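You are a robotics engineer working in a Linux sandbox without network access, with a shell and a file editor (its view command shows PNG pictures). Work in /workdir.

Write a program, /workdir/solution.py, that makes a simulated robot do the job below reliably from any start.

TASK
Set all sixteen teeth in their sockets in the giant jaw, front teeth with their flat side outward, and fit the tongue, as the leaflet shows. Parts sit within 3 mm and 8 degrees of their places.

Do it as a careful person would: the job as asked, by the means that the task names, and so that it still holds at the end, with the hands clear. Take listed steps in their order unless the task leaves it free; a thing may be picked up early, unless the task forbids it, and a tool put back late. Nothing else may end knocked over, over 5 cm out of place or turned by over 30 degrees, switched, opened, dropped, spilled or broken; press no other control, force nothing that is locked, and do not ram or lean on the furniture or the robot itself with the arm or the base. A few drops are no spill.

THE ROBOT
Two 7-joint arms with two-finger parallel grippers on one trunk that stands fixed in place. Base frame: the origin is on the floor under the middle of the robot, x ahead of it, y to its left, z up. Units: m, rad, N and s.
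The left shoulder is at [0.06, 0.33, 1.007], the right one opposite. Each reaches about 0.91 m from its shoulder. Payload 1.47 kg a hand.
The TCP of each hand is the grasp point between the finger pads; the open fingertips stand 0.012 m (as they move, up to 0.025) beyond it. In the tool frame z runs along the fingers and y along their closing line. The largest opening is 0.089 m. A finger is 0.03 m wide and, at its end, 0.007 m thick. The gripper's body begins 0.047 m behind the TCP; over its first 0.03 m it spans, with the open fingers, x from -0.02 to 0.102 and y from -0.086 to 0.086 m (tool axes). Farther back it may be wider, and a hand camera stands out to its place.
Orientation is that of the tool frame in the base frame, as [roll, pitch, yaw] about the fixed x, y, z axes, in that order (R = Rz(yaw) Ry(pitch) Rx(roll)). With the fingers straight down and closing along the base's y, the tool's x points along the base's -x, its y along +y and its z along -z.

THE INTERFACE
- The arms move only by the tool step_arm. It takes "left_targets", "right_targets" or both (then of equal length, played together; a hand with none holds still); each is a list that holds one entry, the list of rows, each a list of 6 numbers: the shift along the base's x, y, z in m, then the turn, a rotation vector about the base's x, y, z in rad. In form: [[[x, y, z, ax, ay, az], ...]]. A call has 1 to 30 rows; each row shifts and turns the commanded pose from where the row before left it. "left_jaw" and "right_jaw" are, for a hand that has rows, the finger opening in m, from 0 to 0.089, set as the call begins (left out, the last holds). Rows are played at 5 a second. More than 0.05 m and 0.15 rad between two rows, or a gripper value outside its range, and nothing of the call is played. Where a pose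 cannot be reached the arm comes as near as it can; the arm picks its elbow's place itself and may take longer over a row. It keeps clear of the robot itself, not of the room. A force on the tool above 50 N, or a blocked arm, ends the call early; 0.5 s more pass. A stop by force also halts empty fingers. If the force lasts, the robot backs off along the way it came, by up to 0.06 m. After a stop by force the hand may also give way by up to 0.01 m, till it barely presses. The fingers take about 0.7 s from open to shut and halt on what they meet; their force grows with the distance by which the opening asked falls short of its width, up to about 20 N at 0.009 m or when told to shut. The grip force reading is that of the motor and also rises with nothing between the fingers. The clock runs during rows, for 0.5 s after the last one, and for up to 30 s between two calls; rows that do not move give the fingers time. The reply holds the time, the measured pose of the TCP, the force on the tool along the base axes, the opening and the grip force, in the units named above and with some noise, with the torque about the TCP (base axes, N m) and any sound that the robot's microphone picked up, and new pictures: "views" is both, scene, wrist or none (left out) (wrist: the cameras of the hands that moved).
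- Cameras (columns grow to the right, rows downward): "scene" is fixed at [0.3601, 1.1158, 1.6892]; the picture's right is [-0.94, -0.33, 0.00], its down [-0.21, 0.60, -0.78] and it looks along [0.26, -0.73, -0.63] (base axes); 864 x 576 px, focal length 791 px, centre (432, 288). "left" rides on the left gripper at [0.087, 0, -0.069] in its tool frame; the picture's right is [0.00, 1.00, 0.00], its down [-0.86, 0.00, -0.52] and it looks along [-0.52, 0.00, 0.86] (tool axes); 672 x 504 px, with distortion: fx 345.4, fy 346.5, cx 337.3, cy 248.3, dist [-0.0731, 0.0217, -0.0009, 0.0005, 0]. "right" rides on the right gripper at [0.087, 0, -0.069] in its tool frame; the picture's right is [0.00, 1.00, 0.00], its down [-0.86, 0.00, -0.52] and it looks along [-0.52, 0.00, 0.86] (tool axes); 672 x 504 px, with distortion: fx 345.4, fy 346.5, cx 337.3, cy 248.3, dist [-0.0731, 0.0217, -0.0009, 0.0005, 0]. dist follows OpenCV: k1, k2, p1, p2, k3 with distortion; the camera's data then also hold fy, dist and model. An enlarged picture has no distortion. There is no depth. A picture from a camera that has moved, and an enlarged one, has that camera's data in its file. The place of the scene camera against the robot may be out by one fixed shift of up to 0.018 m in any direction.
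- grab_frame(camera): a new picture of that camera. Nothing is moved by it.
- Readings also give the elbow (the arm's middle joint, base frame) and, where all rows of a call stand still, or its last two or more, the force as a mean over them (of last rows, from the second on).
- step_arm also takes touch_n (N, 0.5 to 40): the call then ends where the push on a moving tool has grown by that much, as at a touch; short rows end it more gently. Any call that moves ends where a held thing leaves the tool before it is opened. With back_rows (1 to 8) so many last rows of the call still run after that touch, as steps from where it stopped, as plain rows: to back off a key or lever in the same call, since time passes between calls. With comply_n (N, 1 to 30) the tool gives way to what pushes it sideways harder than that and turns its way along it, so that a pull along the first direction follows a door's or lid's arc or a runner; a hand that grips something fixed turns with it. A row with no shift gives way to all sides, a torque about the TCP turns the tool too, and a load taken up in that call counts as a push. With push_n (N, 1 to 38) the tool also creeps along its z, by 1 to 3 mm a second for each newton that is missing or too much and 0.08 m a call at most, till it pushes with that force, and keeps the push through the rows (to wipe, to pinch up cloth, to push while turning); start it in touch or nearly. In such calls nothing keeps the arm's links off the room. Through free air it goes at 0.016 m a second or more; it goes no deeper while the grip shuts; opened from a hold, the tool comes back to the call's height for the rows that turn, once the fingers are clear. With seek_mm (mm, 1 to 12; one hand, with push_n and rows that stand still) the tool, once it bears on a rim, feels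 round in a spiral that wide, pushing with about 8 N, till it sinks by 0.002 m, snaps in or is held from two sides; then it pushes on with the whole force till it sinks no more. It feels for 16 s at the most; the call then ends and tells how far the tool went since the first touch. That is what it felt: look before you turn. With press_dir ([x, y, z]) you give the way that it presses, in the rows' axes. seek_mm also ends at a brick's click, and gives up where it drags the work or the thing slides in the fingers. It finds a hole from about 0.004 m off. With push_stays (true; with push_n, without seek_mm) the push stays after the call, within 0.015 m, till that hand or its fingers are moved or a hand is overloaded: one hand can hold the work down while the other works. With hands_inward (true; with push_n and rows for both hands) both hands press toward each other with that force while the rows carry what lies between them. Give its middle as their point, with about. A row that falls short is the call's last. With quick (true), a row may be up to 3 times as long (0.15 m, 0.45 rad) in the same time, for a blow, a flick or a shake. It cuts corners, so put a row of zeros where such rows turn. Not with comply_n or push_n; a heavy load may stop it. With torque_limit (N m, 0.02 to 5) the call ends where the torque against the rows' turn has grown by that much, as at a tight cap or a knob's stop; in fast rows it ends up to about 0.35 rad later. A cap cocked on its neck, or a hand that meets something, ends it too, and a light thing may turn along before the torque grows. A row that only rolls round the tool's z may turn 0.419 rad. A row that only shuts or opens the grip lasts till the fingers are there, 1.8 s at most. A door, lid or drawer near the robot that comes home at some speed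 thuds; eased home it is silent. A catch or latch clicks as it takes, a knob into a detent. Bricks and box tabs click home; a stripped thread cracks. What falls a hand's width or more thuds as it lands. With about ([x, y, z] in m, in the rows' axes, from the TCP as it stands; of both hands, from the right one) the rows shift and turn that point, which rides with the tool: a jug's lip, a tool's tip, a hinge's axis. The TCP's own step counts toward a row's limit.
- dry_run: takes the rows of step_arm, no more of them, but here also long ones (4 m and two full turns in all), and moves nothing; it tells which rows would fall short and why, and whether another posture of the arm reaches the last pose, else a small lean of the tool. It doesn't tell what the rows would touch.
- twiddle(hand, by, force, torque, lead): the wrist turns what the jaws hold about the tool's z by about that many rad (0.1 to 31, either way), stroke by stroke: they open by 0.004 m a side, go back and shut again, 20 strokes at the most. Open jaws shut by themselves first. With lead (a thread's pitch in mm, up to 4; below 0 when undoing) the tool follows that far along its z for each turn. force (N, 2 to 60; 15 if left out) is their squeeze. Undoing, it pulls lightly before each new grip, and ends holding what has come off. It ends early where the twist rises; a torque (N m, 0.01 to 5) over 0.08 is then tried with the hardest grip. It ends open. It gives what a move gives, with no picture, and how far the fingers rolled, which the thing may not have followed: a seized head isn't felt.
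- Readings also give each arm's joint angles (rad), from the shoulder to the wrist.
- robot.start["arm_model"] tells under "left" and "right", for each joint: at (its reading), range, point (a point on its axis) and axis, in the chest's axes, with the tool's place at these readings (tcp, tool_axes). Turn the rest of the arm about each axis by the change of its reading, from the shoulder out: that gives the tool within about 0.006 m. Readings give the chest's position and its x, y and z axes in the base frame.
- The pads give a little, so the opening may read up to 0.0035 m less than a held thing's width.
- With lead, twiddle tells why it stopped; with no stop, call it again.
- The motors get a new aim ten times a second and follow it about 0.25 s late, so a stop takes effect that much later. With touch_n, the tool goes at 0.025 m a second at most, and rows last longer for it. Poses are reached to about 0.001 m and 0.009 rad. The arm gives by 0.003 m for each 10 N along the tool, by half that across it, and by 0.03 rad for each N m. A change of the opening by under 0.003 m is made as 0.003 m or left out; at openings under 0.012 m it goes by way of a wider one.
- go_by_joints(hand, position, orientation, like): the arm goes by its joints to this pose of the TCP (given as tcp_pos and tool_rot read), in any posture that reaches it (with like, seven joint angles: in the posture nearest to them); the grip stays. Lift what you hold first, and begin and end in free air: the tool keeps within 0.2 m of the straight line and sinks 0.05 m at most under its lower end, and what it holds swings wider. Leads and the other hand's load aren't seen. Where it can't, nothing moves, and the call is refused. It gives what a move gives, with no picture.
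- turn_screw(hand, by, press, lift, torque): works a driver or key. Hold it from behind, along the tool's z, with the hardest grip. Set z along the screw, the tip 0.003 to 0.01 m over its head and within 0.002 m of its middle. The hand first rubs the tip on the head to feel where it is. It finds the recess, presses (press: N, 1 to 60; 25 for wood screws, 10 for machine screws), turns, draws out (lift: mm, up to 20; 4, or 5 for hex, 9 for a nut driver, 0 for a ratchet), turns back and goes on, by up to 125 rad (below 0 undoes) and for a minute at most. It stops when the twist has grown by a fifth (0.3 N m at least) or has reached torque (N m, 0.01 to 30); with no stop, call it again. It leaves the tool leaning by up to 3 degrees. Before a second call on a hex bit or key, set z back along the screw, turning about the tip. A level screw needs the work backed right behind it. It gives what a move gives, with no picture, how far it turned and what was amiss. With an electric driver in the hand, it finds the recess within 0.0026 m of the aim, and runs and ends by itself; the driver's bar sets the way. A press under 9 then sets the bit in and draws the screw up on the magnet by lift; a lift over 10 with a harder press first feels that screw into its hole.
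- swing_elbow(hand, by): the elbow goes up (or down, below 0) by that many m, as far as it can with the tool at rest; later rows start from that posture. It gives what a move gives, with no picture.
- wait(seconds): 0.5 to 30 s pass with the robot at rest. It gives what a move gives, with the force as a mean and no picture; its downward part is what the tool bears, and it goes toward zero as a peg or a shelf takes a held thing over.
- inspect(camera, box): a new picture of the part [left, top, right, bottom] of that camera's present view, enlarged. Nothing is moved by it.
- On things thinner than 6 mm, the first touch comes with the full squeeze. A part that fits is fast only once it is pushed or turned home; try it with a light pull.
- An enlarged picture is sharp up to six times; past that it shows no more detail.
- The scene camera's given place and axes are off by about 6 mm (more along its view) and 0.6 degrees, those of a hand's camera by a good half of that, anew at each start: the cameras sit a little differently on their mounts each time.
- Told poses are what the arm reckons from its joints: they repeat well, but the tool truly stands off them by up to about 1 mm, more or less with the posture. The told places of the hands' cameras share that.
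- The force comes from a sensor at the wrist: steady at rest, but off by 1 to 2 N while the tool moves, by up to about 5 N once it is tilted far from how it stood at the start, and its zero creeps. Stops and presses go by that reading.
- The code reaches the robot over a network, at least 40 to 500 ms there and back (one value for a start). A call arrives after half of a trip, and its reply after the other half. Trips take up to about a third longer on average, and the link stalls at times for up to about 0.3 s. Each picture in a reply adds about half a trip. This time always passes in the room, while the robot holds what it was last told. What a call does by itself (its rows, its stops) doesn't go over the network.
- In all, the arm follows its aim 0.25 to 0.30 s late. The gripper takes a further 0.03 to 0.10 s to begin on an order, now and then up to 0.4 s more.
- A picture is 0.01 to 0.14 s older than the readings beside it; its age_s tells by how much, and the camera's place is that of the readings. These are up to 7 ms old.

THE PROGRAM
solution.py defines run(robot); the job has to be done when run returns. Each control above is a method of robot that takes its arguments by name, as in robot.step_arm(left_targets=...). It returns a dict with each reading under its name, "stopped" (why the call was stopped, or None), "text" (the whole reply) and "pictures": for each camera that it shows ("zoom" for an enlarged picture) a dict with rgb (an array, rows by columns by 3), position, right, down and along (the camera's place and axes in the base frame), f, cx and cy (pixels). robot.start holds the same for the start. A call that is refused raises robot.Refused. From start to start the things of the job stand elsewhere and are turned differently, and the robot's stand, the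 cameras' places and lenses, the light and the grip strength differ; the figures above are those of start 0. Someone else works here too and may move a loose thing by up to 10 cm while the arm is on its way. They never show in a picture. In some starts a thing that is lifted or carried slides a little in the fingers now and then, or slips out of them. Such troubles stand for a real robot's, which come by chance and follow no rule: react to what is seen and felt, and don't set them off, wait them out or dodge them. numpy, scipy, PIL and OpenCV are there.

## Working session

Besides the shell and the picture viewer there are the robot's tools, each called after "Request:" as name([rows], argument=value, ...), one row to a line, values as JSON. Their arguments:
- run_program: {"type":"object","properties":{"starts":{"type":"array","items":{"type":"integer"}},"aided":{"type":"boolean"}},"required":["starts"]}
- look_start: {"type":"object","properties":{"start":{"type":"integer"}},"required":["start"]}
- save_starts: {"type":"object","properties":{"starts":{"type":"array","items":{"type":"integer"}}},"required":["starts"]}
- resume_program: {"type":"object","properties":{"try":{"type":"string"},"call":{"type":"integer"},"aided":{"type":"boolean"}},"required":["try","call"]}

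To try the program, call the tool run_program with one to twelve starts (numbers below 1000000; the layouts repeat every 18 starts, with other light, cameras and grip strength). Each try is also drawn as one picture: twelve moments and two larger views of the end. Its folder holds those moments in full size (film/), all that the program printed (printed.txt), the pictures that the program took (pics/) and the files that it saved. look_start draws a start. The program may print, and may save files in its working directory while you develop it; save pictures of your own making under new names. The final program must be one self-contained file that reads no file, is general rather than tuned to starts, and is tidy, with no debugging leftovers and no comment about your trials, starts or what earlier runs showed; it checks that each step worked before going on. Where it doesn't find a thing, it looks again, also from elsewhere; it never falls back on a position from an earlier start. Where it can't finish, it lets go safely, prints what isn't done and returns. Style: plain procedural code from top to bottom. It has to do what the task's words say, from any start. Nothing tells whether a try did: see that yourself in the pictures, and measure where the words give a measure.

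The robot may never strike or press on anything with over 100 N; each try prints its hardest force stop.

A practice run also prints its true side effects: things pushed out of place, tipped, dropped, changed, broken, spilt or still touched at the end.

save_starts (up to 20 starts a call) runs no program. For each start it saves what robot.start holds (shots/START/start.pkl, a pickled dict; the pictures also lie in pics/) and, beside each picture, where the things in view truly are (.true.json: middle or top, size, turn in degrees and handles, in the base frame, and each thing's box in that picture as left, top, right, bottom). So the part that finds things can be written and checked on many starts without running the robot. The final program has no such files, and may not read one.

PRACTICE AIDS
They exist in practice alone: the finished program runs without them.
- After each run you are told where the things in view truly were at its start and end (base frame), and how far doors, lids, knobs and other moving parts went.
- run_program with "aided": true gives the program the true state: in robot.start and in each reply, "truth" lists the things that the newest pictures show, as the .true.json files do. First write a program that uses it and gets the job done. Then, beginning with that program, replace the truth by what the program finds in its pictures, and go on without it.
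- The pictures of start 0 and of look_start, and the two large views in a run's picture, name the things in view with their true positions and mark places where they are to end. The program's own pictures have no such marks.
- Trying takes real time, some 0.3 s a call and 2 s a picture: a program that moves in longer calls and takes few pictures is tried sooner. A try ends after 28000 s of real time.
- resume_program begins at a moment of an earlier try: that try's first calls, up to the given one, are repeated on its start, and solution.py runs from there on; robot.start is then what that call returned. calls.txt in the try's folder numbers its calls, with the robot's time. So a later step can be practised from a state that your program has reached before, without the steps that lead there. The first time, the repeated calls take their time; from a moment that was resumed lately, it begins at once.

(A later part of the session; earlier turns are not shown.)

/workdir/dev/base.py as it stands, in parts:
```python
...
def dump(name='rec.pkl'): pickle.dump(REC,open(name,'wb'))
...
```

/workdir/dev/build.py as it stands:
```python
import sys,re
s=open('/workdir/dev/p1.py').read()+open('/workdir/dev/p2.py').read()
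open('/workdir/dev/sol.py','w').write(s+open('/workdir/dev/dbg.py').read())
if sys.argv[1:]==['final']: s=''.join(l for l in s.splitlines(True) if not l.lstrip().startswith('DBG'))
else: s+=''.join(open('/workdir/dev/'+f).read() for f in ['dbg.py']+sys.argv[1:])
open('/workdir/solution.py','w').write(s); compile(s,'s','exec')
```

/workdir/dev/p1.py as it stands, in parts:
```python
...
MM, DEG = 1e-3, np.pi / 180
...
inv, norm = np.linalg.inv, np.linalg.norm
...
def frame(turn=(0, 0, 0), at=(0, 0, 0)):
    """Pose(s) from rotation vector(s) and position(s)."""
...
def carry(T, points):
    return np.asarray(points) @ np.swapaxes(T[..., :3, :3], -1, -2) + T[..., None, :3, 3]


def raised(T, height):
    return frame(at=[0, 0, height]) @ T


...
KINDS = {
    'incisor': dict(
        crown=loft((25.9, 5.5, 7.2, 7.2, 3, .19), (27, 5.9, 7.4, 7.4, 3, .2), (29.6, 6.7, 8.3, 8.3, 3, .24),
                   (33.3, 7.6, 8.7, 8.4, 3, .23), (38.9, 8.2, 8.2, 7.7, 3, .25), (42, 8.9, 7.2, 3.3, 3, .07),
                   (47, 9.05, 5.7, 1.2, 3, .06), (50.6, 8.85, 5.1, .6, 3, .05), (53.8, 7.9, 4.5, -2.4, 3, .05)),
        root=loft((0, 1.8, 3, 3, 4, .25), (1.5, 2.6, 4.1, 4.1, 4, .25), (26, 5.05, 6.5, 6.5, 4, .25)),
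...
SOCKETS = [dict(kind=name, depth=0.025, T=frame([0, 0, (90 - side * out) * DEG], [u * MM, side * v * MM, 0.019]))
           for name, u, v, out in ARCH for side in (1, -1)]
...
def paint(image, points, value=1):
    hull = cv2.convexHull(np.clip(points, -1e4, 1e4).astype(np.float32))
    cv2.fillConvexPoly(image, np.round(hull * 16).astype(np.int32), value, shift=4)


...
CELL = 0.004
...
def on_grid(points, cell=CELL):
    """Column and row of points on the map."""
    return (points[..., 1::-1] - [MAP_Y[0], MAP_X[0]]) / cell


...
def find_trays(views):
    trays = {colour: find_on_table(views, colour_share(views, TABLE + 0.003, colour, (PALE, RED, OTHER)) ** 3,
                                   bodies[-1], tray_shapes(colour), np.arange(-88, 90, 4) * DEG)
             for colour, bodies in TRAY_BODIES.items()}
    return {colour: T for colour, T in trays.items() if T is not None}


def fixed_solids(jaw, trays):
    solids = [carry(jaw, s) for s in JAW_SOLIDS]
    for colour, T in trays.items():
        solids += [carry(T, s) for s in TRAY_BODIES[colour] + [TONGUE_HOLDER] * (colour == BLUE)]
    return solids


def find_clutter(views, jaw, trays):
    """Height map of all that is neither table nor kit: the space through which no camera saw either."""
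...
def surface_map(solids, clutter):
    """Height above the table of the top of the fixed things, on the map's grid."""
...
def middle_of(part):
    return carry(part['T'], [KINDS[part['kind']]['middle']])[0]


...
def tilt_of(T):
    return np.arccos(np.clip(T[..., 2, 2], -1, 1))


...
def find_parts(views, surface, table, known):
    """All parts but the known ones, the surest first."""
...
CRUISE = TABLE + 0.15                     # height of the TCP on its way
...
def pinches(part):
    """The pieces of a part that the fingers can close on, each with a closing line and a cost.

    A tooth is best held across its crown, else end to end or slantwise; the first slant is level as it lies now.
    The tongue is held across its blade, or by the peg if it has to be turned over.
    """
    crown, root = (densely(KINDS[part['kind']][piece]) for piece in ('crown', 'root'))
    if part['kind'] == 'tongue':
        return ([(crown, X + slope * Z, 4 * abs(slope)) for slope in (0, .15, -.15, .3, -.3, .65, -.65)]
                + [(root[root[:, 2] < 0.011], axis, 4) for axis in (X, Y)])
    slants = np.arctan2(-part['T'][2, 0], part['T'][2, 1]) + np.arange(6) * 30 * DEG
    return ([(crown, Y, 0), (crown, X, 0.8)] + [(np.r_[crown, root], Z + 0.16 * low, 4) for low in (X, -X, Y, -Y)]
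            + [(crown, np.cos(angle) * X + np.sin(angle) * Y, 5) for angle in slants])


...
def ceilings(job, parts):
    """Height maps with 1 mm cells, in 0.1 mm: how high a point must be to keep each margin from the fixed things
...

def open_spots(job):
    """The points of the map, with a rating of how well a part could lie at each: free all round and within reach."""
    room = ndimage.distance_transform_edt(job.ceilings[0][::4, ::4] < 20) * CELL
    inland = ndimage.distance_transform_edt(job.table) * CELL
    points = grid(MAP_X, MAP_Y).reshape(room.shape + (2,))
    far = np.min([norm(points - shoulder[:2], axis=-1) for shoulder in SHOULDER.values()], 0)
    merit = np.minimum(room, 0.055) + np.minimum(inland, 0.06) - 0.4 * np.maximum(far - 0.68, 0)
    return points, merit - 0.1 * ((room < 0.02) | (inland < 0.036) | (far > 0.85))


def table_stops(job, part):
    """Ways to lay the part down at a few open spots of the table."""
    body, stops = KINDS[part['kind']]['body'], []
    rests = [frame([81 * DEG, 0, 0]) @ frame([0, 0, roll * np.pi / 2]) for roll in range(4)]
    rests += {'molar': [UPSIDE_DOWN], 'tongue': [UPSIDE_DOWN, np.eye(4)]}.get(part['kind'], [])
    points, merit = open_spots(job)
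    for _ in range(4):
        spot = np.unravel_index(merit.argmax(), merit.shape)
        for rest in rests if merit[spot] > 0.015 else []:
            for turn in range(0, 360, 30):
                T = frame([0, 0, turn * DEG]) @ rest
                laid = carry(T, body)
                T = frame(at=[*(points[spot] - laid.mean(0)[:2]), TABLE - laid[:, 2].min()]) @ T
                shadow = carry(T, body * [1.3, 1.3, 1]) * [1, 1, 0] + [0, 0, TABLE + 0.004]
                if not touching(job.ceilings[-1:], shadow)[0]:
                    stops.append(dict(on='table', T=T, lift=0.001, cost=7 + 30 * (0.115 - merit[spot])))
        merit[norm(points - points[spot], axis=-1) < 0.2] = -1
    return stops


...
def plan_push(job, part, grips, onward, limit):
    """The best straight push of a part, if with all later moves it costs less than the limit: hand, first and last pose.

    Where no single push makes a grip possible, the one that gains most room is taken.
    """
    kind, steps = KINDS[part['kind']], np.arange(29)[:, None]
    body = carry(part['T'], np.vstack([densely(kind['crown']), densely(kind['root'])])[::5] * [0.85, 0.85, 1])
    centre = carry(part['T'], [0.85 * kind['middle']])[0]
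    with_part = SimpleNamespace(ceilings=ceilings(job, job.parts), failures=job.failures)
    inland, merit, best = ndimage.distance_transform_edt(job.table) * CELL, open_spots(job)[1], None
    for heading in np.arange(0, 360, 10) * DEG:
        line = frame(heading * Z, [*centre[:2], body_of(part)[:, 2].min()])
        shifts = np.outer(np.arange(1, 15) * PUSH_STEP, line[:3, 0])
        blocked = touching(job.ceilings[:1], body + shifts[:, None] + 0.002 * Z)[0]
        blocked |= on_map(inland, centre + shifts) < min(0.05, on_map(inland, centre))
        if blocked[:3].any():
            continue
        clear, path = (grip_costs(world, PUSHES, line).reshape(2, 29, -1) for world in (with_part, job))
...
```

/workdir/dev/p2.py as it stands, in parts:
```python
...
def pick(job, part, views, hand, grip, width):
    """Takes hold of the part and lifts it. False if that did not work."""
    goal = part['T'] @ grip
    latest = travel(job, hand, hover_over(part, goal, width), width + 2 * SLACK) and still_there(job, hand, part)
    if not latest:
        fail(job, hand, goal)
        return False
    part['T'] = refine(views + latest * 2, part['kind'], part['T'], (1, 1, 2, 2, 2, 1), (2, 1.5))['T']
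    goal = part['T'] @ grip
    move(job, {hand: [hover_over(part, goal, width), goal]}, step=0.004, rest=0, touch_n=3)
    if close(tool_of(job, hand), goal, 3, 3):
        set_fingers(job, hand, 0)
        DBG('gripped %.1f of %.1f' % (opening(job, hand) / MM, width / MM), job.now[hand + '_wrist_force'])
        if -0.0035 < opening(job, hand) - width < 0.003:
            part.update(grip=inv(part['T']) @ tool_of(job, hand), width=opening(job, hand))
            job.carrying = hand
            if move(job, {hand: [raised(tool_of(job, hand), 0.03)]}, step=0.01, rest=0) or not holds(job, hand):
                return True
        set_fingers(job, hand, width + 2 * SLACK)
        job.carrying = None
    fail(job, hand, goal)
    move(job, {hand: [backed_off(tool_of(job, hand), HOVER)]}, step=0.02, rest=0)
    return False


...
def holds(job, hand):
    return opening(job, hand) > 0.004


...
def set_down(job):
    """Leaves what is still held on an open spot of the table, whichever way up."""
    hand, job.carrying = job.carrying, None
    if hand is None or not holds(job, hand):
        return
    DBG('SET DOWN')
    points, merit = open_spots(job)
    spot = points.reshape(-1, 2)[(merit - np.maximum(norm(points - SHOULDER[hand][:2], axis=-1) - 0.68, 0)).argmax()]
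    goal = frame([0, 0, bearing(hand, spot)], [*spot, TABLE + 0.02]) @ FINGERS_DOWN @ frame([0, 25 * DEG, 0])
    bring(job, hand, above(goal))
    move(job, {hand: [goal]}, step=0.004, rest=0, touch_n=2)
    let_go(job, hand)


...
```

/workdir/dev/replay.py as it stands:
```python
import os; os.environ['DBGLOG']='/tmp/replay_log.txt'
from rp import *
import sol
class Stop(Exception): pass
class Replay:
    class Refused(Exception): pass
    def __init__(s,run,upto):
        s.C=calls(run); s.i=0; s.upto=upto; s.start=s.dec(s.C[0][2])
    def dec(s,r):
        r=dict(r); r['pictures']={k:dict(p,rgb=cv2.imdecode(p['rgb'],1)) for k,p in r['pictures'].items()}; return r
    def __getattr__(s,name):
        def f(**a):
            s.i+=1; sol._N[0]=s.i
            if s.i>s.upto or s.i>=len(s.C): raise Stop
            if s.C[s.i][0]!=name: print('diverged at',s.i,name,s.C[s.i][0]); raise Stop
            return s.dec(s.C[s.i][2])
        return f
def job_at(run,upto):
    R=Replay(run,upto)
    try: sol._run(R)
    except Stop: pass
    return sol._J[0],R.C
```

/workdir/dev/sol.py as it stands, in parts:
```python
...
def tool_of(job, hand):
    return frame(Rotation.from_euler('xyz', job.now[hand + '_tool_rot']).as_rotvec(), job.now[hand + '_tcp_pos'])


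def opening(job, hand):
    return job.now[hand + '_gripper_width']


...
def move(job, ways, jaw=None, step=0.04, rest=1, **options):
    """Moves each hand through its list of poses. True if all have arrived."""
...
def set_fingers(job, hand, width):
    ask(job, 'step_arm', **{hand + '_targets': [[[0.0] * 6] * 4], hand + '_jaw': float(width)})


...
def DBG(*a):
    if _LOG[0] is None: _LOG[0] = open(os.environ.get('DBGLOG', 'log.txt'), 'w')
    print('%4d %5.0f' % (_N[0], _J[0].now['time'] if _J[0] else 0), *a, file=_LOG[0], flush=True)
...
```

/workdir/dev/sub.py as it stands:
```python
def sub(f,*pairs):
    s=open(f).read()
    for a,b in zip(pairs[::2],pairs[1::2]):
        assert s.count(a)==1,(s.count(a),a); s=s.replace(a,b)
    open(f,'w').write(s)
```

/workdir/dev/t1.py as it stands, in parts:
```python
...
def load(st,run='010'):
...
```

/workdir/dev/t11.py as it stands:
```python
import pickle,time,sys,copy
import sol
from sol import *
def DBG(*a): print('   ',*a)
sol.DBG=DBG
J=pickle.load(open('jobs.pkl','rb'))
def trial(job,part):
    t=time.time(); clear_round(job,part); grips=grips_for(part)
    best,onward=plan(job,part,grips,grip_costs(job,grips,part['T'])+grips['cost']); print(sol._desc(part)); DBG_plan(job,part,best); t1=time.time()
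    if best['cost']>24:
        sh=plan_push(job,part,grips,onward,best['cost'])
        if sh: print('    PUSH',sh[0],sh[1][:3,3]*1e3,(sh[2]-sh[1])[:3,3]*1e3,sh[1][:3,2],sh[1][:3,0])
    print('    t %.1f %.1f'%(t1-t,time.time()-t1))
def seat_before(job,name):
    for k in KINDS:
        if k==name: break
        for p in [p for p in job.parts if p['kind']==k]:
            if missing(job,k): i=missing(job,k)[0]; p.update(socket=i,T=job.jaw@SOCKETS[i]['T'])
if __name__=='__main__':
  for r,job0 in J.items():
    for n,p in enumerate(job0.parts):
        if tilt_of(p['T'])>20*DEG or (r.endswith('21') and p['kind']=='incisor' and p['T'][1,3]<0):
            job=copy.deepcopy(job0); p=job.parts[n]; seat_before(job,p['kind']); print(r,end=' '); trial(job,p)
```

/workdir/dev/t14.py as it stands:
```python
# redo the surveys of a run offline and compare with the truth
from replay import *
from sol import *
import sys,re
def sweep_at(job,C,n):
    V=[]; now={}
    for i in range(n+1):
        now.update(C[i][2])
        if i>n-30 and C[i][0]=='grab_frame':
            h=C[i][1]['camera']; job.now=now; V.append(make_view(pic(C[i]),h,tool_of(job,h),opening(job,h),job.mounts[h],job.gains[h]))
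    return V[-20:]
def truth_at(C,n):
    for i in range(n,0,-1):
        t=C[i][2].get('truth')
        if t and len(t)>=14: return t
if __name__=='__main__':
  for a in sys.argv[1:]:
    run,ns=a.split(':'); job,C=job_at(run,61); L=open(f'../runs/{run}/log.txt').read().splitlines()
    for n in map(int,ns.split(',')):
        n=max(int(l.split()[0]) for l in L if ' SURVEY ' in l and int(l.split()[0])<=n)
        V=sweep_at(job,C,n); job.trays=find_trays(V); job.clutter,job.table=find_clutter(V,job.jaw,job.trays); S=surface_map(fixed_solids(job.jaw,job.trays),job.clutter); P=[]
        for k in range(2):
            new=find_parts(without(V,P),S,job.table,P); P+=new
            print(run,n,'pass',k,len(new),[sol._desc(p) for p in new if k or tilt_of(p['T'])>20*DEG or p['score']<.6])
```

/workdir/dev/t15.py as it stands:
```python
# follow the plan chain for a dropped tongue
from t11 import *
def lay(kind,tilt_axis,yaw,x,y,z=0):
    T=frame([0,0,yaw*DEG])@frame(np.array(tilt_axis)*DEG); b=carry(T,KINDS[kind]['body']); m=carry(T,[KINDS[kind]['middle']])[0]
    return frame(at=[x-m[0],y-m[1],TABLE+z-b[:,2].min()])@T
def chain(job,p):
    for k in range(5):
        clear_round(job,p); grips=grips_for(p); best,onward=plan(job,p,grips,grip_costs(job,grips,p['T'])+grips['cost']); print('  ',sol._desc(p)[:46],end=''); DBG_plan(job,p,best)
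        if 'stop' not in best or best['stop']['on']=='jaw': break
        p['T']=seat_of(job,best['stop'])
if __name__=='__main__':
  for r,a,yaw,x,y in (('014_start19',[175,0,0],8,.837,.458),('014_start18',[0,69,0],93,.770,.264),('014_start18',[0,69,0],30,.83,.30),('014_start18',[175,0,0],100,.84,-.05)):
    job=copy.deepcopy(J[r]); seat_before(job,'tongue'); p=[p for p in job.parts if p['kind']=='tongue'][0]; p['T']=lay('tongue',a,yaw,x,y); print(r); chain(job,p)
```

```bash
cd /workdir/dev; cat > t16.py <<'E'
from t14 import *
import pickle
J=pickle.load(open('jobs.pkl','rb'))
for run,n,kind in (('020_start50',2576,'incisor'),('020_start49',1995,'premolar')):
    job,C=job_at(run,61); V=sweep_at(job,C,n); job.trays=find_trays(V); job.clutter,job.table=find_clutter(V,job.jaw,job.trays); job.surface=surface_map(fixed_solids(job.jaw,job.trays),job.clutter)
    p=[p for p in find_parts(V,job.surface,job.table,[]) if tilt_of(p['T'])>20*DEG][0]; skip=[i for i,s in enumerate(SOCKETS) if s['kind']==kind][-1]
    job.parts=[p]+[dict(kind=s['kind'],T=job.jaw@s['T'],socket=i,score=1) for i,s in enumerate(SOCKETS[:16]) if i!=skip]
    job.robot=job.cameras=job.now=None; J[run]=job
pickle.dump(J,open('jobs.pkl','wb'))
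E
python t16.py; cat > t17.py <<'E'
from t15 import *
ims=[]
for r in ('020_start50','020_start49'):
    job=copy.deepcopy(J[r]); p=job.parts[0]; trial(job,p)
    im=cv2.applyColorMap(np.clip(job.ceilings[0]/3.2,0,255).astype(np.uint8),cv2.COLORMAP_VIRIDIS)
    for piece in ('crown','root'): paint(im,on_grid(carry(p['T'],KINDS[p['kind']][piece]),MM),(255,255,255))
    c=on_grid(middle_of(p),MM).astype(int); ims.append(cv2.resize(im[c[1]-90:c[1]+90,c[0]-80:c[0]+80][::-1,::-1],None,fx=3,fy=3,interpolation=0))
cv2.imwrite('../v/a.png',np.hstack(ims))
E
python t17.py
```

```text
inc [ 691.5 -101.8    7.1] tilt 82 yaw -85 sc 0.70/0.60
    NOPLAN
    t 5.6 0.5
pre [715.7 106.7  29.8] tilt 75 yaw -131 sc 0.51/0.51
    NOPLAN
    t 6.0 0.1
```

View /workdir/v/a.png

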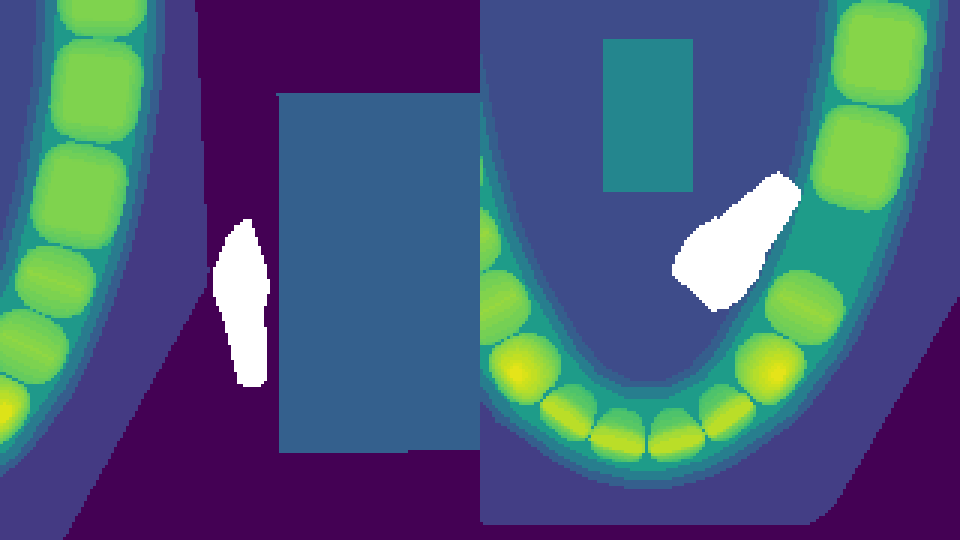

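```bash
cd /workdir/dev; f(){ grep -v -E "push option| sits | seat " ../runs/$1/log.txt | awk -v a=$2 -v b=$3 '$1>=a && $1<=b' | sed -E 's/trays.*\)\]//; s/ +/ /g; s/\| true.*//' | cut -c1-120; }; f 020_start54 1220 2443 | grep -E "look inc \[5|PLAN inc|PUSH r|FAIL|LOST|gripped|NOPLAN" | awk '{k=$3$4} k!=p{print} {p=k}' | head -16; python - <<'E'
from sub import sub
sub('p1.py',
"""                + [(root[root[:, 2] < 0.011], axis, 4) for axis in (X, Y)])
""","""                + [(root[root[:, 2] < 0.011], axis, 4) for axis in (X, Y)]
                + [(np.r_[crown, root], Z + slope * X, 4) for slope in (.15, -.15)])
""",
"The tongue is held across its blade, or by the peg if it has to be turned over.","The tongue is held across its blade, or else by the peg or from peg to top.",
"""def open_spots(job):
    \"\"\"The points of the map, with a rating of how well a part could lie at each: free all round and within reach.\"\"\"
    room = ndimage.distance_transform_edt(job.ceilings[0][::4, ::4] < 20) * CELL
    inland = ndimage.distance_transform_edt(job.table) * CELL
""","""def open_spots(job, part):
    \"\"\"The points of the map, with a rating of how well the part could lie at each: free all round and within reach.\"\"\"
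    room = ndimage.distance_transform_edt(job.ceilings[0][::4, ::4] < 20) * CELL
    inland = ndimage.distance_transform_edt(job.table) * CELL - 0.025 * (part['kind'] == 'tongue')
""","points, merit = open_spots(job)","points, merit = open_spots(job, part)","open_spots(job)[1]","open_spots(job, part)[1]")
sub('p2.py',"job.carrying = hand\n","job.carrying = hand, part\n",
"""    hand, job.carrying = job.carrying, None
    if hand is None or not holds(job, hand):
        return
""","""    (hand, part), job.carrying = job.carrying or (None, None), None
    if hand is None or not holds(job, hand):
        return
""","points, merit = open_spots(job)","points, merit = open_spots(job, part)")
E
python build.py; sed -i "s/(('014_start19',\[175,0,0\],8,.837,.458),.*))/(('014_start19',[175,0,0],8,.837,.458),('014_start18',[0,69,0],93,.770,.255),('014_start18',[0,69,0],30,.84,.33),('014_start18',[0,-69,0],60,.84,.33),('014_start18',[175,0,0],100,.84,-.05))/" t15.py; python t15.py
```

```text
1228 1617 look inc [535.2 -27.3 8.3] tilt 81 yaw -75 sc 1.02/0.88 moved 1.1 3 
1257 1650 NOPLAN
1567 1987 look inc [534.8 -27.8 9. ] tilt 83 yaw -76 sc 1.01/0.85 moved 1.5 2 
1597 2020 PLAN incisor left pinch 7 across -11 deep 3.5 lean 60>22 cost 16.3 4 None lift 1.0
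1603 2044 gripped 16.8 of 17.7 [0.9, 0.4, -0.8]
1619 2067 PLAN incisor left pinch 1 across -8 deep 8 lean 0>0 cost 1.6 jaw 0 lift 1.0
1624 2077 gripped 16.8 of 16.8 [0.5, -0.2, 0.0]
1641 2100 NOPLAN
1788 2300 FAIL at [0.8 0.3 0.8]
1858 2372 NOPLAN
014_start19
   ton [837.  458.   12.1] tilt 175 yaw -82 sc 0.    PLAN tongue left pinch 8 across 1 inset 6 lean 30>30 cost 26.8 table None lift 1.0
   ton [604.  124.   10.8] tilt 180 yaw 180 sc 0.    PLAN tongue left pinch 0 across 1 inset 6 lean 52>46 cost 14.0 table None lift 1.0
   ton [605.8 331.1  45.7] tilt 81 yaw -120 sc 0.    PLAN tongue left pinch 0 across 0 inset 8 lean 36>45 cost 2.0 jaw 16 lift 1.0
014_start18
   ton [770.  255.   23.2] tilt 69 yaw -177 sc 0.    NOPLAN
014_start18
   ton [840.  330.   23.2] tilt 69 yaw 120 sc 0.7    PLAN tongue left pinch 9 across -1 inset 4.5 lean 40>51 cost 20.7 table None lift 1.0
   ton [606.2   0.9  45.7] tilt 81 yaw 60 sc 0.73    PLAN tongue left pinch 0 across 0 inset 8 lean 43>38 cost 2.1 jaw 16 lift 1.0
014_start18
   ton [840.  330.   23.2] tilt 69 yaw 150 sc 0.7    PLAN tongue left pinch 10 across 1 inset 4.5 lean 47>43 cost 21.6 table None lift 1.0
   ton [611.1 233.8  45.7] tilt 81 yaw -150 sc 0.    PLAN tongue left pinch 0 across 0 inset 12 lean 36>45 cost 2.8 jaw 16 lift 1.0
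014_start18
   ton [840.  -50.   12.1] tilt 175 yaw 10 sc 0.7    PLAN tongue right pinch 0 across 1 inset 6 lean 50>54 cost 23.4 table None lift 1.0
   ton [ 608.  -235.6   45.7] tilt 81 yaw -90 sc     PLAN tongue right pinch 0 across 0 inset 8 lean 36>45 cost 11.5 table None lift 1.0
   ton [608.    4.   29.2] tilt 0 yaw -0 sc 0.73/    PLAN tongue left pinch 0 across -0.5 inset 8 lean 8>8 cost 2.4 jaw 16 lift 1.0
```

```bash
cd /workdir/dev; cat > inj_drop2.py <<'E'


# ---- test: deliberate drops during the lift, and wrong beliefs about the grip
_bring = bring; _R = [None]; _drops = {}
def bring(job, hand, goal):
    if _R[0] is None: _R[0] = np.random.default_rng(int(job.robot.start['pictures']['left']['rgb'].sum()) % 100000)
    r = _R[0]; w = opening(job, hand); part = job.carrying[1] if job.carrying else None; tongue = part is not None and part['kind'] == 'tongue'
    n = _drops.get(tongue, 0)
    if part is not None and ((n < 1 and tongue) or (not tongue and n < 3 and r.random() < 0.2)):
        _drops[tongue] = n + 1
        T = tool_of(job, hand); T = raised(T, r.uniform(0, max(CRUISE - T[2, 3], 0.001)))
        move(job, {hand: [T]}, rest=0)
        DBG('DROP at', T[:3, 3] * 1e3, 'w %.0f' % (w * 1e3))
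        set_fingers(job, hand, min(w + 0.006, 0.089)); set_fingers(job, hand, 0)
        return False
    if part is not None and r.random() < 0.3:
        c = carry(inv(part['grip']), [KINDS[part['kind']]['middle']])[0]; d = r.uniform(-3, 3, 3) * [1, 0, 1] * MM; a = r.uniform(-8, 8)
        part['grip'] = part['grip'] @ frame([0, a * DEG, 0], c + d) @ frame(at=-c)
        DBG('SLIDE', d * 1e3, '%.0f' % a)
    return _bring(job, hand, goal)
E
python build.py inj_drop2.py
```

```text
(no output)
```

Request:
run_program(starts=[64,68,69,70,61,57], aided=true)

```text
start 64: the program ran to its end; ended at 2562 s after 1918 calls; force stops 0; side effects: none; picture: runs/022_start64/film.png
truly, at the start (base frame, m): giant jaw middle [0.727, 0.125, 0.762], turned -89.0 degrees; incisor tooth middle [0.644, 0.413, 0.772], turned -90.0 degrees; incisor tooth middle [0.704, 0.358, 0.772], turned -90.0 degrees; incisor tooth middle [0.591, -0.157, 0.748], turned -103.0 degrees; incisor tooth middle [0.72, -0.042, 0.772], turned -90.0 degrees; canine tooth middle [0.704, 0.468, 0.774], turned -90.0 degrees; canine tooth middle [0.66, -0.207, 0.774], turned -90.0 degrees; premolar tooth middle [0.604, 0.403, 0.765], turned -8.0 degrees; premolar tooth middle [0.704, 0.303, 0.77], turned -90.0 degrees; premolar tooth middle [0.66, -0.042, 0.77], turned -90.0 degrees; premolar tooth middle [0.72, -0.097, 0.77], turned -90.0 degrees; molar tooth middle [0.859, 0.448, 0.752], turned -51.0 degrees; molar tooth middle [0.644, 0.303, 0.769], turned -90.0 degrees; molar tooth middle [0.747, 0.479, 0.769], turned 88.0 degrees; molar tooth middle [0.66, -0.097, 0.769], turned -90.0 degrees; molar tooth middle [0.72, -0.152, 0.769], turned -90.0 degrees
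truly, at the end (base frame, m): giant jaw middle [0.727, 0.125, 0.762], turned -89.0 degrees; incisor tooth middle [0.751, 0.349, 0.751], turned -59.0 degrees; incisor tooth middle [0.646, 0.115, 0.786], turned -75.0 degrees; incisor tooth middle [0.654, 0.15, 0.786], turned -126.0 degrees; incisor tooth middle [0.645, 0.132, 0.786], turned -103.0 degrees; canine tooth middle [0.668, 0.164, 0.789], turned -141.0 degrees; canine tooth middle [0.67, 0.083, 0.789], turned -37.0 degrees; premolar tooth middle [0.688, 0.177, 0.784], turned 29.0 degrees; premolar tooth middle [0.709, 0.186, 0.784], turned 21.0 degrees; premolar tooth middle [0.689, 0.072, 0.784], turned -27.0 degrees; premolar tooth middle [0.711, 0.063, 0.784], turned 161.0 degrees; molar tooth middle [0.807, 0.206, 0.783], turned -177.0 degrees; molar tooth middle [0.737, 0.196, 0.783], turned 15.0 degrees; molar tooth middle [0.809, 0.045, 0.783], turned -2.0 degrees; molar tooth middle [0.739, 0.054, 0.783], turned -13.0 degrees; molar tooth middle [0.774, 0.048, 0.783], turned 173.0 degrees
Not fitted: 1 x incisor

start 68: the program ran to its end; ended at 1146 s after 770 calls; force stops 0; side effects: none; picture: runs/022_start68/film.png
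truly, at the start (base frame, m): giant jaw middle [0.703, 0.021, 0.762], turned -89.0 degrees; incisor tooth middle [0.757, 0.373, 0.772], turned -179.0 degrees; incisor tooth middle [0.69, 0.251, 0.772], turned -93.0 degrees; incisor tooth middle [0.757, -0.204, 0.767], turned 96.0 degrees; incisor tooth middle [0.72, -0.142, 0.772], turned -90.0 degrees; canine tooth middle [0.816, 0.359, 0.769], turned -175.0 degrees; canine tooth middle [0.66, -0.307, 0.774], turned -90.0 degrees; premolar tooth middle [0.63, 0.254, 0.77], turned -93.0 degrees; premolar tooth middle [0.687, 0.196, 0.77], turned -93.0 degrees; premolar tooth middle [0.66, -0.143, 0.77], turned -90.0 degrees; premolar tooth middle [0.72, -0.198, 0.77], turned -90.0 degrees; molar tooth middle [0.635, 0.364, 0.769], turned -93.0 degrees; molar tooth middle [0.627, 0.199, 0.769], turned -93.0 degrees; molar tooth middle [0.692, 0.306, 0.769], turned -93.0 degrees; molar tooth middle [0.66, -0.197, 0.769], turned -90.0 degrees; molar tooth middle [0.72, -0.252, 0.769], turned -90.0 degrees
truly, at the end (base frame, m): giant jaw middle [0.703, 0.021, 0.762], turned -89.0 degrees; incisor tooth middle [0.629, 0.045, 0.786], turned -124.0 degrees; incisor tooth middle [0.622, 0.01, 0.786], turned -74.0 degrees; incisor tooth middle [0.622, 0.028, 0.786], turned -103.0 degrees; incisor tooth middle [0.631, -0.006, 0.786], turned -52.0 degrees; canine tooth middle [0.644, 0.06, 0.789], turned -141.0 degrees; canine tooth middle [0.646, -0.02, 0.789], turned -36.0 degrees; premolar tooth middle [0.663, 0.073, 0.784], turned 29.0 degrees; premolar tooth middle [0.684, 0.083, 0.784], turned 22.0 degrees; premolar tooth middle [0.665, -0.032, 0.784], turned 153.0 degrees; premolar tooth middle [0.687, -0.042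, 0.784], turned 161.0 degrees; molar tooth middle [0.712, 0.092, 0.783], turned -165.0 degrees; molar tooth middle [0.782, 0.103, 0.783], turned 4.0 degrees; molar tooth middle [0.747, 0.099, 0.783], turned -171.0 degrees; molar tooth middle [0.715, -0.05, 0.783], turned 167.0 degrees; molar tooth middle [0.75, -0.055, 0.783], turned 174.0 degrees
All sixteen teeth and the tongue are in place.

start 69: the program ran to its end; ended at 1376 s after 1068 calls; force stops 0; side effects: none; picture: runs/022_start69/film.png
truly, at the start (base frame, m): giant jaw middle [0.74, 0.03, 0.762], turned -90.0 degrees; incisor tooth middle [0.649, 0.307, 0.772], turned -88.0 degrees; incisor tooth middle [0.711, 0.254, 0.772], turned -88.0 degrees; incisor tooth middle [0.623, -0.11, 0.767], turned -148.0 degrees; incisor tooth middle [0.72, -0.142, 0.772], turned -90.0 degrees; canine tooth middle [0.78, 0.384, 0.774], turned -73.0 degrees; canine tooth middle [0.66, -0.307, 0.774], turned -90.0 degrees; premolar tooth middle [0.651, 0.252, 0.77], turned -88.0 degrees; premolar tooth middle [0.713, 0.199, 0.77], turned -88.0 degrees; premolar tooth middle [0.668, -0.107, 0.765], turned 82.0 degrees; premolar tooth middle [0.76, -0.201, 0.765], turned 88.0 degrees; molar tooth middle [0.648, 0.362, 0.769], turned -88.0 degrees; molar tooth middle [0.653, 0.197, 0.769], turned -88.0 degrees; molar tooth middle [0.709, 0.309, 0.769], turned -88.0 degrees; molar tooth middle [0.66, -0.197, 0.769], turned -90.0 degrees; molar tooth middle [0.72, -0.252, 0.769], turned -90.0 degrees
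truly, at the end (base frame, m): giant jaw middle [0.74, 0.03, 0.762], turned -90.0 degrees; incisor tooth middle [0.667, 0.005, 0.786], turned -54.0 degrees; incisor tooth middle [0.659, 0.039, 0.786], turned -104.0 degrees; incisor tooth middle [0.659, 0.021, 0.786], turned -76.0 degrees; incisor tooth middle [0.667, 0.056, 0.786], turned -127.0 degrees; canine tooth middle [0.682, -0.01, 0.789], turned -38.0 degrees; canine tooth middle [0.682, 0.07, 0.789], turned -142.0 degrees; premolar tooth middle [0.701, 0.083, 0.784], turned 28.0 degrees; premolar tooth middle [0.723, 0.092, 0.784], turned 21.0 degrees; premolar tooth middle [0.701, -0.022, 0.784], turned -28.0 degrees; premolar tooth middle [0.723, -0.032, 0.784], turned -20.0 degrees; molar tooth middle [0.821, 0.11, 0.783], turned 3.0 degrees; molar tooth middle [0.751, 0.101, 0.783], turned 14.0 degrees; molar tooth middle [0.786, 0.107, 0.783], turned 8.0 degrees; molar tooth middle [0.751, -0.041, 0.783], turned 166.0 degrees; molar tooth middle [0.821, -0.051, 0.783], turned 177.0 degrees
Not fitted: 1 x tongue

start 70: the program ran to its end; ended at 1269 s after 903 calls; force stops 0; side effects: none; picture: runs/022_start70/film.png
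truly, at the start (base frame, m): giant jaw middle [0.74, 0.08, 0.762], turned -90.0 degrees; incisor tooth middle [0.794, 0.417, 0.772], turned 142.0 degrees; incisor tooth middle [0.704, 0.308, 0.772], turned -90.0 degrees; incisor tooth middle [0.632, -0.202, 0.772], turned -92.0 degrees; incisor tooth middle [0.697, -0.095, 0.772], turned -92.0 degrees; canine tooth middle [0.704, 0.418, 0.774], turned -90.0 degrees; canine tooth middle [0.63, -0.257, 0.774], turned -92.0 degrees; premolar tooth middle [0.644, 0.307, 0.77], turned -90.0 degrees; premolar tooth middle [0.704, 0.253, 0.77], turned -90.0 degrees; premolar tooth middle [0.637, -0.092, 0.77], turned -92.0 degrees; premolar tooth middle [0.694, -0.15, 0.77], turned -92.0 degrees; molar tooth middle [0.644, 0.418, 0.769], turned -90.0 degrees; molar tooth middle [0.644, 0.253, 0.769], turned -90.0 degrees; molar tooth middle [0.704, 0.363, 0.769], turned -90.0 degrees; molar tooth middle [0.635, -0.147, 0.769], turned -92.0 degrees; molar tooth middle [0.692, -0.204, 0.769], turned -92.0 degrees
truly, at the end (base frame, m): giant jaw middle [0.74, 0.08, 0.762], turned -90.0 degrees; incisor tooth middle [0.667, 0.055, 0.786], turned -53.0 degrees; incisor tooth middle [0.668, 0.105, 0.786], turned -126.0 degrees; incisor tooth middle [0.659, 0.071, 0.786], turned -76.0 degrees; incisor tooth middle [0.659, 0.089, 0.786], turned -104.0 degrees; canine tooth middle [0.682, 0.04, 0.789], turned -38.0 degrees; canine tooth middle [0.682, 0.12, 0.789], turned -142.0 degrees; premolar tooth middle [0.701, 0.132, 0.784], turned 28.0 degrees; premolar tooth middle [0.723, 0.142, 0.784], turned 21.0 degrees; premolar tooth middle [0.701, 0.028, 0.784], turned -28.0 degrees; premolar tooth middle [0.723, 0.018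, 0.784], turned 160.0 degrees; molar tooth middle [0.786, 0.158, 0.783], turned -172.0 degrees; molar tooth middle [0.751, 0.009, 0.783], turned -14.0 degrees; molar tooth middle [0.821, 0.16, 0.783], turned -178.0 degrees; molar tooth middle [0.751, 0.151, 0.783], turned 14.0 degrees; molar tooth middle [0.821, -0.001, 0.783], turned 178.0 degrees
All sixteen teeth and the tongue are in place.

start 61: the program ran to its end; ended at 2267 s after 1541 calls; force stops 0; side effects: none; picture: runs/022_start61/film.png
truly, at the start (base frame, m): giant jaw middle [0.734, 0.073, 0.762], turned -89.0 degrees; incisor tooth middle [0.644, 0.363, 0.772], turned -90.0 degrees; incisor tooth middle [0.586, 0.384, 0.748], turned -119.0 degrees; incisor tooth middle [0.642, -0.207, 0.772], turned -97.0 degrees; incisor tooth middle [0.715, -0.105, 0.772], turned -97.0 degrees; canine tooth middle [0.704, 0.417, 0.774], turned -90.0 degrees; canine tooth middle [0.635, -0.262, 0.774], turned -97.0 degrees; premolar tooth middle [0.644, 0.307, 0.77], turned -90.0 degrees; premolar tooth middle [0.704, 0.252, 0.77], turned -90.0 degrees; premolar tooth middle [0.655, -0.098, 0.77], turned -97.0 degrees; premolar tooth middle [0.708, -0.16, 0.77], turned -97.0 degrees; molar tooth middle [0.644, 0.417, 0.769], turned -90.0 degrees; molar tooth middle [0.644, 0.252, 0.769], turned -90.0 degrees; molar tooth middle [0.814, 0.423, 0.764], turned -87.0 degrees; molar tooth middle [0.649, -0.152, 0.769], turned -97.0 degrees; molar tooth middle [0.702, -0.214, 0.769], turned -97.0 degrees
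truly, at the end (base frame, m): giant jaw middle [0.734, 0.073, 0.762], turned -89.0 degrees; incisor tooth middle [0.662, 0.047, 0.786], turned -52.0 degrees; incisor tooth middle [0.661, 0.098, 0.786], turned -126.0 degrees; incisor tooth middle [0.653, 0.063, 0.786], turned -75.0 degrees; incisor tooth middle [0.653, 0.081, 0.786], turned -103.0 degrees; canine tooth middle [0.677, 0.032, 0.789], turned -37.0 degrees; canine tooth middle [0.676, 0.113, 0.789], turned -141.0 degrees; premolar tooth middle [0.694, 0.125, 0.784], turned 28.0 degrees; premolar tooth middle [0.716, 0.135, 0.784], turned 21.0 degrees; premolar tooth middle [0.696, 0.02, 0.784], turned 153.0 degrees; premolar tooth middle [0.718, 0.011, 0.784], turned 160.0 degrees; molar tooth middle [0.744, 0.144, 0.783], turned -165.0 degrees; molar tooth middle [0.779, 0.151, 0.783], turned 9.0 degrees; molar tooth middle [0.814, 0.155, 0.783], turned -177.0 degrees; molar tooth middle [0.746, 0.003, 0.783], turned 167.0 degrees; molar tooth middle [0.816, -0.006, 0.783], turned 178.0 degrees
Not fitted: 1 x tongue

start 57: the program ran to its end; ended at 1980 s after 1537 calls; force stops 0; side effects: none; picture: runs/022_start57/film.png
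truly, at the start (base frame, m): giant jaw middle [0.74, 0.18, 0.762], turned -90.0 degrees; incisor tooth middle [0.644, 0.463, 0.772], turned -90.0 degrees; incisor tooth middle [0.704, 0.408, 0.772], turned -90.0 degrees; incisor tooth middle [0.667, -0.195, 0.767], turned 153.0 degrees; incisor tooth middle [0.758, -0.189, 0.767], turned 16.0 degrees; canine tooth middle [0.704, 0.518, 0.774], turned -90.0 degrees; canine tooth middle [0.66, -0.157, 0.774], turned -90.0 degrees; premolar tooth middle [0.644, 0.407, 0.77], turned -90.0 degrees; premolar tooth middle [0.704, 0.352, 0.77], turned -90.0 degrees; premolar tooth middle [0.66, 0.007, 0.77], turned -90.0 degrees; premolar tooth middle [0.72, -0.048, 0.77], turned -90.0 degrees; molar tooth middle [0.644, 0.518, 0.769], turned -90.0 degrees; molar tooth middle [0.644, 0.353, 0.769], turned -90.0 degrees; molar tooth middle [0.704, 0.463, 0.769], turned -90.0 degrees; molar tooth middle [0.66, -0.047, 0.769], turned -90.0 degrees; molar tooth middle [0.72, -0.102, 0.769], turned -90.0 degrees
truly, at the end (base frame, m): giant jaw middle [0.74, 0.18, 0.762], turned -90.0 degrees; incisor tooth middle [0.659, 0.189, 0.786], turned -104.0 degrees; incisor tooth middle [0.667, 0.205, 0.786], turned -127.0 degrees; incisor tooth middle [0.659, 0.171, 0.786], turned -76.0 degrees; incisor tooth middle [0.668, 0.154, 0.786], turned -53.0 degrees; canine tooth middle [0.682, 0.22, 0.789], turned -142.0 degrees; canine tooth middle [0.682, 0.14, 0.789], turned -37.0 degrees; premolar tooth middle [0.701, 0.232, 0.784], turned -152.0 degrees; premolar tooth middle [0.723, 0.242, 0.784], turned -160.0 degrees; premolar tooth middle [0.702, 0.128, 0.784], turned -28.0 degrees; premolar tooth middle [0.723, 0.118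, 0.784], turned -20.0 degrees; molar tooth middle [0.751, 0.25, 0.783], turned -166.0 degrees; molar tooth middle [0.821, 0.1, 0.783], turned 178.0 degrees; molar tooth middle [0.786, 0.257, 0.783], turned -172.0 degrees; molar tooth middle [0.751, 0.11, 0.783], turned -14.0 degrees; molar tooth middle [0.821, 0.261, 0.783], turned 2.0 degrees
Not fitted: 1 x tongue
```

```bash
cd /workdir; ls; ls dev; wc -l dev/p1.py dev/p2.py; cat dev/build.py
```

```text
dev
pics
runs
shots
solution.py
start0
v
P.pkl
W.pkl
__pycache__
ba1.py
ba2.pkl
ba2.py
ba3.py
ba4.py
base.py
build.py
cal10.pkl
cal10.py
cal12.pkl
cal16.pkl
cal9.pkl
core.py
crowns.pkl
dbg.py
dr.py
geo.py
inj_drop.py
inj_drop2.py
jobs.pkl
meas1.py
meas2.py
meas3.py
mk_exp1.py
mont.py
p1.py
p1_old.py
p1_v2.py
p1_v3.py
p2.py
p2_v2.py
p2_v3.py
replay.py
rp.py
shape1.py
sheet.py
show.py
sm.py
sol.py
sol_v3.py
sub.py
t1.py
t10.py
t11.py
t12.py
t13.py
t14.py
t15.py
t16.py
t17.py
t2.py
t3.py
t4.py
t5.py
t6.py
t7.py
t8.py
t9.py
truth.pkl
vp.py
  960 dev/p1.py
  543 dev/p2.py
 1503 total
import sys,re
s=open('/workdir/dev/p1.py').read()+open('/workdir/dev/p2.py').read()
open('/workdir/dev/sol.py','w').write(s+open('/workdir/dev/dbg.py').read())
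if sys.argv[1:]==['final']: s=''.join(l for l in s.splitlines(True) if not l.lstrip().startswith('DBG'))
else: s+=''.join(open('/workdir/dev/'+f).read() for f in ['dbg.py']+sys.argv[1:])
open('/workdir/solution.py','w').write(s); compile(s,'s','exec')
```

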